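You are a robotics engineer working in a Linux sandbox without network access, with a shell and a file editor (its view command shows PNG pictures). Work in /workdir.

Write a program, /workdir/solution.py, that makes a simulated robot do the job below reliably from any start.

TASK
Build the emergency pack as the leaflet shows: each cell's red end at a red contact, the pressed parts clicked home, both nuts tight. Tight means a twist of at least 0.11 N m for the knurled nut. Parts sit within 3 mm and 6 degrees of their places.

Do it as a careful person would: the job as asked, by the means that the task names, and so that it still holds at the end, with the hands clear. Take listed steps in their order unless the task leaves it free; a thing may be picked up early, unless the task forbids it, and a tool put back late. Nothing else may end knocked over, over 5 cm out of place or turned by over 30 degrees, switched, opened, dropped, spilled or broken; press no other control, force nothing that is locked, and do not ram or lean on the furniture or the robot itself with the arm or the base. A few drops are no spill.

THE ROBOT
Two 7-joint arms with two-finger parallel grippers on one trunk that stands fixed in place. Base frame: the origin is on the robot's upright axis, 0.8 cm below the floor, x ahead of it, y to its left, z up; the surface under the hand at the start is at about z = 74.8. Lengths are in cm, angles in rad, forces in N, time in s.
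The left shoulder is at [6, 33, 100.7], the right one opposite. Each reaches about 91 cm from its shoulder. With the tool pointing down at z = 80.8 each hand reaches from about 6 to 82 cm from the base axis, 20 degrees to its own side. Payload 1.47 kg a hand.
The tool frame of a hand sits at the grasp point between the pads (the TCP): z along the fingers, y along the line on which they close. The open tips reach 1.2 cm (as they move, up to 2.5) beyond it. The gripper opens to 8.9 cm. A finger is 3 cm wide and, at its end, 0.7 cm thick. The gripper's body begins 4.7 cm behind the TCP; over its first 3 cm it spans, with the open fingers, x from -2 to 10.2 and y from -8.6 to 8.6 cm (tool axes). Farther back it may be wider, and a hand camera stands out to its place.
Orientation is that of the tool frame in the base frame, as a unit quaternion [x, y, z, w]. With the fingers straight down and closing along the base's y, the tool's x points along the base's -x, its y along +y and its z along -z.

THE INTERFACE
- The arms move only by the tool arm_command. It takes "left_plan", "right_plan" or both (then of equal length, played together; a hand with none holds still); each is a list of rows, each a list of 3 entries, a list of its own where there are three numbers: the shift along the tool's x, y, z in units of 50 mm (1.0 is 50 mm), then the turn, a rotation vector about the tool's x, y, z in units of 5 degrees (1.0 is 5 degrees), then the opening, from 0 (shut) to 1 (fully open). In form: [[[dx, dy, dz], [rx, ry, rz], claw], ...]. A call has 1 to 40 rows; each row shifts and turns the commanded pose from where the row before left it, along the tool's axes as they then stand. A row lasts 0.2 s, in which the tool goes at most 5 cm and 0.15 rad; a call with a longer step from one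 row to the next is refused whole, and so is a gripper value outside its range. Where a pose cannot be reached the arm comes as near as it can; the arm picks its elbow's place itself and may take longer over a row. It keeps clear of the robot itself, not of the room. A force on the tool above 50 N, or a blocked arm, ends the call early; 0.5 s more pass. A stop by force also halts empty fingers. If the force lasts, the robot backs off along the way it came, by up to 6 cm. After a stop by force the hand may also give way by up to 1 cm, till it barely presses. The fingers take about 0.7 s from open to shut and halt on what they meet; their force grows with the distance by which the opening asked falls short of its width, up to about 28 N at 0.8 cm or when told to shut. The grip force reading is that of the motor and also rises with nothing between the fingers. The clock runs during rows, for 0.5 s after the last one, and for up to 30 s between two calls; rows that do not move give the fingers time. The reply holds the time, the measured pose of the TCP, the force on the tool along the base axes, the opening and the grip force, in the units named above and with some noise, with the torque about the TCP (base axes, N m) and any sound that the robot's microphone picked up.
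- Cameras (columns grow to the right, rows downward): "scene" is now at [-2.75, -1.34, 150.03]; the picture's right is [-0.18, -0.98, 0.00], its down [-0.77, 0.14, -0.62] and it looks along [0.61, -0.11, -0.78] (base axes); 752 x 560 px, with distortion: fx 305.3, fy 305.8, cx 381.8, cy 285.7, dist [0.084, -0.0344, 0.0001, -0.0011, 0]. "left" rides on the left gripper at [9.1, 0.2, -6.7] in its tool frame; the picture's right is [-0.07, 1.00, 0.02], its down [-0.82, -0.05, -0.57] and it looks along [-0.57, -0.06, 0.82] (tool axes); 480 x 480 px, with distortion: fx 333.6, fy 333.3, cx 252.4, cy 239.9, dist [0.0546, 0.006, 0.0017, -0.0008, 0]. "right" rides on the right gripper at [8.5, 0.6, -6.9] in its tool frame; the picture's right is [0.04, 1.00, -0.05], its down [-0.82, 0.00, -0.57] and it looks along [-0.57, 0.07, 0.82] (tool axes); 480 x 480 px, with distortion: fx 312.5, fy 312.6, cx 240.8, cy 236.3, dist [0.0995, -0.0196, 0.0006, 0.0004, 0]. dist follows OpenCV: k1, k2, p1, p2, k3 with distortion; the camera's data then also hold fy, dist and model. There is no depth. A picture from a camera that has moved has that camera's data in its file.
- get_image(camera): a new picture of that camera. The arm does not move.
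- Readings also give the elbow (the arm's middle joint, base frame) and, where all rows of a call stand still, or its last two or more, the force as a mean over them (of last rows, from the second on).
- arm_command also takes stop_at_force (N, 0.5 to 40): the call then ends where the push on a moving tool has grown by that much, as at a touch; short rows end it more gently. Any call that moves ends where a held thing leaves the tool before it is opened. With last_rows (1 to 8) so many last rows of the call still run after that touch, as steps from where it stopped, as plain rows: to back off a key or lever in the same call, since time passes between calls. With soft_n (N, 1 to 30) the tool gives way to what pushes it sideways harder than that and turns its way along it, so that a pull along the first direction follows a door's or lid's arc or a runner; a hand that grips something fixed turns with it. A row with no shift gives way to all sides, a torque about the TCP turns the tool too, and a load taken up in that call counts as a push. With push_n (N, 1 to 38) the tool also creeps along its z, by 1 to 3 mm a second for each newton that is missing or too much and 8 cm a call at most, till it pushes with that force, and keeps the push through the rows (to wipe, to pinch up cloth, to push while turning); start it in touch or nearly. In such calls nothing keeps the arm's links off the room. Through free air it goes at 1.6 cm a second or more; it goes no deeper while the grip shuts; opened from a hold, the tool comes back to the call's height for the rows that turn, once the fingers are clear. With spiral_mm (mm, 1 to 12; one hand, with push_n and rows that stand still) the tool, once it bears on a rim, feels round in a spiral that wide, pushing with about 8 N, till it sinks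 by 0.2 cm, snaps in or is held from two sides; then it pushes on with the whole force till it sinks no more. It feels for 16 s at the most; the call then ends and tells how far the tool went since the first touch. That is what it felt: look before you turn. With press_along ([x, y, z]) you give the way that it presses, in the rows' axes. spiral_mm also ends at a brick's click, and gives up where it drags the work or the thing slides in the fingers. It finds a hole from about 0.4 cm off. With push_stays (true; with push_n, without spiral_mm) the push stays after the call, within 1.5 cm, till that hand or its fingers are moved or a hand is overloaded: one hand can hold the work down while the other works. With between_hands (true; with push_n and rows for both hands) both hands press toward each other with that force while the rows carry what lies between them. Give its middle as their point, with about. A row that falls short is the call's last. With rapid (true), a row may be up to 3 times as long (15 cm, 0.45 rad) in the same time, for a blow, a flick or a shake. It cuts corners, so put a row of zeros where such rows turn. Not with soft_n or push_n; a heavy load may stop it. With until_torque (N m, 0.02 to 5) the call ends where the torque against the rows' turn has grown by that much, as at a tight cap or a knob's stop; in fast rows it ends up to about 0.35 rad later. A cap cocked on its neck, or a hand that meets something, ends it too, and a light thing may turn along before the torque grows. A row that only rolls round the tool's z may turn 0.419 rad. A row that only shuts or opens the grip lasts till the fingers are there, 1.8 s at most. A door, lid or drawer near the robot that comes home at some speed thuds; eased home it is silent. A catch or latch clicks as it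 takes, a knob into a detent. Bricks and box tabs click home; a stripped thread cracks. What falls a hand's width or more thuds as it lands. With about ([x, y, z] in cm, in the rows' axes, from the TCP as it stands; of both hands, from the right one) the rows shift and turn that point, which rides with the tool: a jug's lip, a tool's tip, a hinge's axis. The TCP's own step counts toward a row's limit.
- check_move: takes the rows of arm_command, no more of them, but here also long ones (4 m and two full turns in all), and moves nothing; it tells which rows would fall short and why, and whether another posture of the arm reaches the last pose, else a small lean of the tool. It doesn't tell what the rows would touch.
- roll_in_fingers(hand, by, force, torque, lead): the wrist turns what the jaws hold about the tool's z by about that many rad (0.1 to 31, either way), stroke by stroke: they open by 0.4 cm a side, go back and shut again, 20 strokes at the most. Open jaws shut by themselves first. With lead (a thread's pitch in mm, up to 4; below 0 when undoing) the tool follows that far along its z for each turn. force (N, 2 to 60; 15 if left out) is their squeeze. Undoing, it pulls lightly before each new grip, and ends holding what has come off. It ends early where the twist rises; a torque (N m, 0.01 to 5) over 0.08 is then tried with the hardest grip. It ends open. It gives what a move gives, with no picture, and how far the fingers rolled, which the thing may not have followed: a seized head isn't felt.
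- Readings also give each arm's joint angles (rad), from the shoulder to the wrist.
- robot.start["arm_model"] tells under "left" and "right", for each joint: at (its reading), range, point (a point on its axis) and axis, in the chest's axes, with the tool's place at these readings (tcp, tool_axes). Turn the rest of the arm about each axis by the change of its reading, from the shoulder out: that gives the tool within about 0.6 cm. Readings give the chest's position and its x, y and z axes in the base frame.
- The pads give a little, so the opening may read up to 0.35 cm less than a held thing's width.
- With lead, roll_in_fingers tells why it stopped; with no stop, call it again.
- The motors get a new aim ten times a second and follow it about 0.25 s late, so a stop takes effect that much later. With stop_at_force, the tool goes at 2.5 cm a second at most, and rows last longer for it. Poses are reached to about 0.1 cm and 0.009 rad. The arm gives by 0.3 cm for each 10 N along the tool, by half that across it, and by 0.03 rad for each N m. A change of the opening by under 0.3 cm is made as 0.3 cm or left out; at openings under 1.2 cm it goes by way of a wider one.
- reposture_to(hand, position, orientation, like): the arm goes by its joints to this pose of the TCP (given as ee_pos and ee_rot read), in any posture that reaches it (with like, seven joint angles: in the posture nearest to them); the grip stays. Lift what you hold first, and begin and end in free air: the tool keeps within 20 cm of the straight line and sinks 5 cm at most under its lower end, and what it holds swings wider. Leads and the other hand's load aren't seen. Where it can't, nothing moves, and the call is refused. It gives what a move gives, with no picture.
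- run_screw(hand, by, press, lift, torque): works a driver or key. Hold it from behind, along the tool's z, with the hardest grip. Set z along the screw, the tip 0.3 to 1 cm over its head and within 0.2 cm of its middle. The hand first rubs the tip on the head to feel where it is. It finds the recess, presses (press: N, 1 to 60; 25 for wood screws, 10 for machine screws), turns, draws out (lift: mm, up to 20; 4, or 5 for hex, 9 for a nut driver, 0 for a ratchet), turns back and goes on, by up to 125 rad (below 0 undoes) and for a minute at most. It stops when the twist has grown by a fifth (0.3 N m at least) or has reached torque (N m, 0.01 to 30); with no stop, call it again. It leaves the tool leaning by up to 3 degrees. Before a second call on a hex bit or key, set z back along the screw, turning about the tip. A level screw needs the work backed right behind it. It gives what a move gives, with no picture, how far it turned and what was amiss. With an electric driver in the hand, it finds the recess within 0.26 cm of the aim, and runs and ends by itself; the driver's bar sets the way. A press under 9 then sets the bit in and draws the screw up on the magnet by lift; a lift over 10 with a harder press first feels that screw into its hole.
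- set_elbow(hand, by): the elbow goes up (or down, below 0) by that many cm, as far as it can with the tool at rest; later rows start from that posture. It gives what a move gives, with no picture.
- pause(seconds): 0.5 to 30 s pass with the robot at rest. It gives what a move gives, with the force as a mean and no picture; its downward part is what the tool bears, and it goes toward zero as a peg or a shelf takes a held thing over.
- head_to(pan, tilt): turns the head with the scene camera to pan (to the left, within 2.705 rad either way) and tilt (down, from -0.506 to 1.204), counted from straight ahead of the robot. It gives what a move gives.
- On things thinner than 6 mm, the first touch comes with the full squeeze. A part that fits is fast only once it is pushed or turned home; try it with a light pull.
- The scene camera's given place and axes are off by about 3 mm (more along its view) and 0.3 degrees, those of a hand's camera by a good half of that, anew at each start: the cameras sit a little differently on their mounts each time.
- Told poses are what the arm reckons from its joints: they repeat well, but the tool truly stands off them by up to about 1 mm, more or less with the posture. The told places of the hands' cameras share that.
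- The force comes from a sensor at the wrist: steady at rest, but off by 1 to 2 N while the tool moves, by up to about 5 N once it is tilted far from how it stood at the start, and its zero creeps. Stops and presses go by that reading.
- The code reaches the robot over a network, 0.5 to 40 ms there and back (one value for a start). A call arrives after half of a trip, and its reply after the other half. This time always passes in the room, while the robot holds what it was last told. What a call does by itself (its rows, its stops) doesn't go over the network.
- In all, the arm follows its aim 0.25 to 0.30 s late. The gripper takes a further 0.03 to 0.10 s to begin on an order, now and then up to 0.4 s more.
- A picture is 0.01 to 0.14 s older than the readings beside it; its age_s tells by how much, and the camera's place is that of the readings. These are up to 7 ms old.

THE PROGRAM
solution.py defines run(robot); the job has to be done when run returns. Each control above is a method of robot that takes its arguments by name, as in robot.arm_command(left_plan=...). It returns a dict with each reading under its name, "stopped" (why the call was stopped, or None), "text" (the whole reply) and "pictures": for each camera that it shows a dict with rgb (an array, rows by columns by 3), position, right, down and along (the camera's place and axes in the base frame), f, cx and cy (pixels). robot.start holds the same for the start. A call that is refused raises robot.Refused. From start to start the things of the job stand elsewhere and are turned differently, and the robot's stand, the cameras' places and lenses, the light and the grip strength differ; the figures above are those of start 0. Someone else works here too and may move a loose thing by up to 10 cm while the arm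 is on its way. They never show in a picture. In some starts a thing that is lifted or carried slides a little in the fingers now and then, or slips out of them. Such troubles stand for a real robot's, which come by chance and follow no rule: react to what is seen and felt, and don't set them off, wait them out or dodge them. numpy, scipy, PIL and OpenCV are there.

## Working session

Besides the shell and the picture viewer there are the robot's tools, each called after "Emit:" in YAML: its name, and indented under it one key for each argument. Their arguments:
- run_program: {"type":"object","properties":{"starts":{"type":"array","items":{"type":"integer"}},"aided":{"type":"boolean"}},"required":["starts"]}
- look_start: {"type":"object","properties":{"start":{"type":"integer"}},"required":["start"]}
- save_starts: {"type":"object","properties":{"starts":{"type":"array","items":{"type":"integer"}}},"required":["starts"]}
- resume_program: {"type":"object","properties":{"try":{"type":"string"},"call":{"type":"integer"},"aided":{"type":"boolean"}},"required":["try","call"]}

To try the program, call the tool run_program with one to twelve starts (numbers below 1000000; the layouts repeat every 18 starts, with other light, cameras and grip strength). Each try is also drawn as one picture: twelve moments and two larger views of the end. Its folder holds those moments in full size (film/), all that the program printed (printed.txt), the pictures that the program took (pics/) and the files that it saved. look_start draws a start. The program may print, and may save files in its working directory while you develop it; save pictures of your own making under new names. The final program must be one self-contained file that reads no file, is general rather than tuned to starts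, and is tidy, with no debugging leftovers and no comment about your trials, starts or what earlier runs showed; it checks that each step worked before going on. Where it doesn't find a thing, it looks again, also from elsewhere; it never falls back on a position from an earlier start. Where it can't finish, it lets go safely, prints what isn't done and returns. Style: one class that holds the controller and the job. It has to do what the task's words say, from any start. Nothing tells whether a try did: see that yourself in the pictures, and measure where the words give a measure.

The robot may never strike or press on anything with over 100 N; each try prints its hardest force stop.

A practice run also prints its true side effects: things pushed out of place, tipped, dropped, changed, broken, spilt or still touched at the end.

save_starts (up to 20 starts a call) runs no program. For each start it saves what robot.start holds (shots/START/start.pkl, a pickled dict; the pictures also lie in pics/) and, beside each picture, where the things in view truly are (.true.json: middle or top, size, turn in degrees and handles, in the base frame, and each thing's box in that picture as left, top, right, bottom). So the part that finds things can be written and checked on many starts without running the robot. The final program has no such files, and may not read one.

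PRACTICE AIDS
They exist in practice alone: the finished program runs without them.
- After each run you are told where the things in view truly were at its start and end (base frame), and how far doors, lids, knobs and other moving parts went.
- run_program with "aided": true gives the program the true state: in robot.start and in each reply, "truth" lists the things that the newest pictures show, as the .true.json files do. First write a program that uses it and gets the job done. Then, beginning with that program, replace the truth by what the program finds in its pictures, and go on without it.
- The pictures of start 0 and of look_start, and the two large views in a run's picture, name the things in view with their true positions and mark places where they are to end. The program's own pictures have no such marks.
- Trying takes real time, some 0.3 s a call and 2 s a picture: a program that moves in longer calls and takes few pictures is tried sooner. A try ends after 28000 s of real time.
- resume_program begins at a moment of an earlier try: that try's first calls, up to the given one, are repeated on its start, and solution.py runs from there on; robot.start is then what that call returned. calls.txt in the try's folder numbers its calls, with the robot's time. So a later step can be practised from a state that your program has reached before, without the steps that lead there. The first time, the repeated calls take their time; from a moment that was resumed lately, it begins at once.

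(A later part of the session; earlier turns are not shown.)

```bash
cd /workdir && sed -n '555,564p' runs/021_start15/calls.txt | cut -c1-200; cat > solution.py <<'E'
import numpy as np, cv2
def run(robot):
    r=robot.get_image(camera='left'); print([(t['name'],t['centre'],t['tilt']) for t in r.get('truth',[]) if 'button' in t['name']])
    r=robot.pause(seconds=1); print(r['text'])
    r=robot.get_image(camera='scene'); print([(t['name'],t['centre'],t['tilt']) for t in r.get('truth',[]) if 'button' in t['name']])
E
```

```text
555 828.7 s arm_command
556 828.7 s get_image
557 830.4 s arm_command
558 831.4 s arm_command
559 832.5 s arm_command
560 833.8 s arm_command
561 836.5 s reposture_to
562 839.1 s reposture_to
563 840.2 s arm_command
564 842.2 s reposture_to
```

Emit:
resume_program:
  try: "021_start15"
  call: 560
  aided: true

```text
start 15: the program ran to its end; ended at 835 s after 3 calls; force stops 0; side effects: ep button is still touched; picture: runs/022_start15/film.png
truly, at the start (base frame, cm): end cover middle [73.8, 54.2, 74.9], turned -18.0 degrees; end cover middle [54.4, -13.7, 74.9], turned -5.0 degrees; charger board middle [43.1, 41.8, 74.5], turned -94.0 degrees; plug-in fuse middle [35.9, -27.7, 74.2], turned -142.0 degrees; battery cell middle [67.5, 29.6, 74.6], turned -132.0 degrees; battery cell middle [67.9, 40.0, 74.9], turned 108.0 degrees; mains terminal middle [74.3, 1.9, 74.4], turned -139.0 degrees; lamp terminal middle [54.2, -25.4, 74.4], turned 48.0 degrees; long hood middle [67.1, 10.9, 75.5], turned 101.0 degrees; test button middle [72.9, 18.8, 74.3], turned -165.0 degrees; knurled nut middle [46.5, 10.2, 74.8], turned 5.0 degrees; knurled nut middle [67.2, -7.8, 74.8], turned -70.0 degrees; pack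 chassis middle [57.0, 11.5, 76.3], turned -89.0 degrees
truly, at the end (base frame, cm): end cover middle [73.8, 54.2, 74.9], turned -18.0 degrees; end cover middle [54.4, -13.7, 74.9], turned -5.0 degrees; mains terminal middle [56.7, 24.3, 75.8], turned -89.0 degrees; lamp terminal middle [57.1, -1.3, 75.8], turned 91.0 degrees; long hood middle [56.9, 11.5, 76.6], turned 91.0 degrees; knurled nut middle [46.5, 10.2, 74.8], turned 5.0 degrees; knurled nut middle [67.2, -7.8, 74.8], turned -70.0 degrees; pack chassis middle [56.9, 11.5, 76.3], turned -89.0 degrees; leaflet middle [90.5, 11.8, 86.9], turned -89.0 degrees
[('test button', [62.6, 12.4, 88.6], 72)]
t: 835.4
left_ee_pos: [62.72, 12.21, 85.33]
left_ee_rot: [0.633, 0.774, 0.002, 0.001]
left_wrist_force: [0.3, -0.3, 0.0]
left_mean force: [0.28, -0.27, 0.03]
left_moment: [0.04, 0.03, -0.01]
left_gripper_width: 0.0
left_finger_force: 22.1
left_joint angles: [0.279, 0.562, 0.091, 1.606, -0.059, 0.974, 2.157]
left_elbow: [25.1, 27.02, 122.72]
right_ee_pos: [30.01, -30.99, 132.03]
right_ee_rot: [0.866, 0.499, 0.002, 0.0]
right_wrist_force: [0.1, 0.2, -0.4]
right_mean force: [0.01, 0.18, -0.36]
right_moment: [-0.04, 0.0, 0.02]
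right_gripper_width: 2.88
right_finger_force: 0.0
right_joint angles: [0.084, -0.387, -0.002, 1.309, 0.002, 2.217, -0.962]
right_elbow: [-0.19, -33.5, 129.76]
chest position: [-0.02, 0.01, 100.69]
chest axes: [[1.0, 0.0, 0.0], [0.0, 1.0, 0.0], [0.0, 0.0, 1.0]]
head pan, tilt: [0.045, 0.925]
[]
```

```bash
cd /workdir && ls runs/022_start15 runs/022_start15/pics
```

```text
runs/022_start15:
calls.txt
film
film.png
pics
printed.txt
solution.py

runs/022_start15/pics:
613_left.json
613_left.png
615_scene.json
615_scene.png
```

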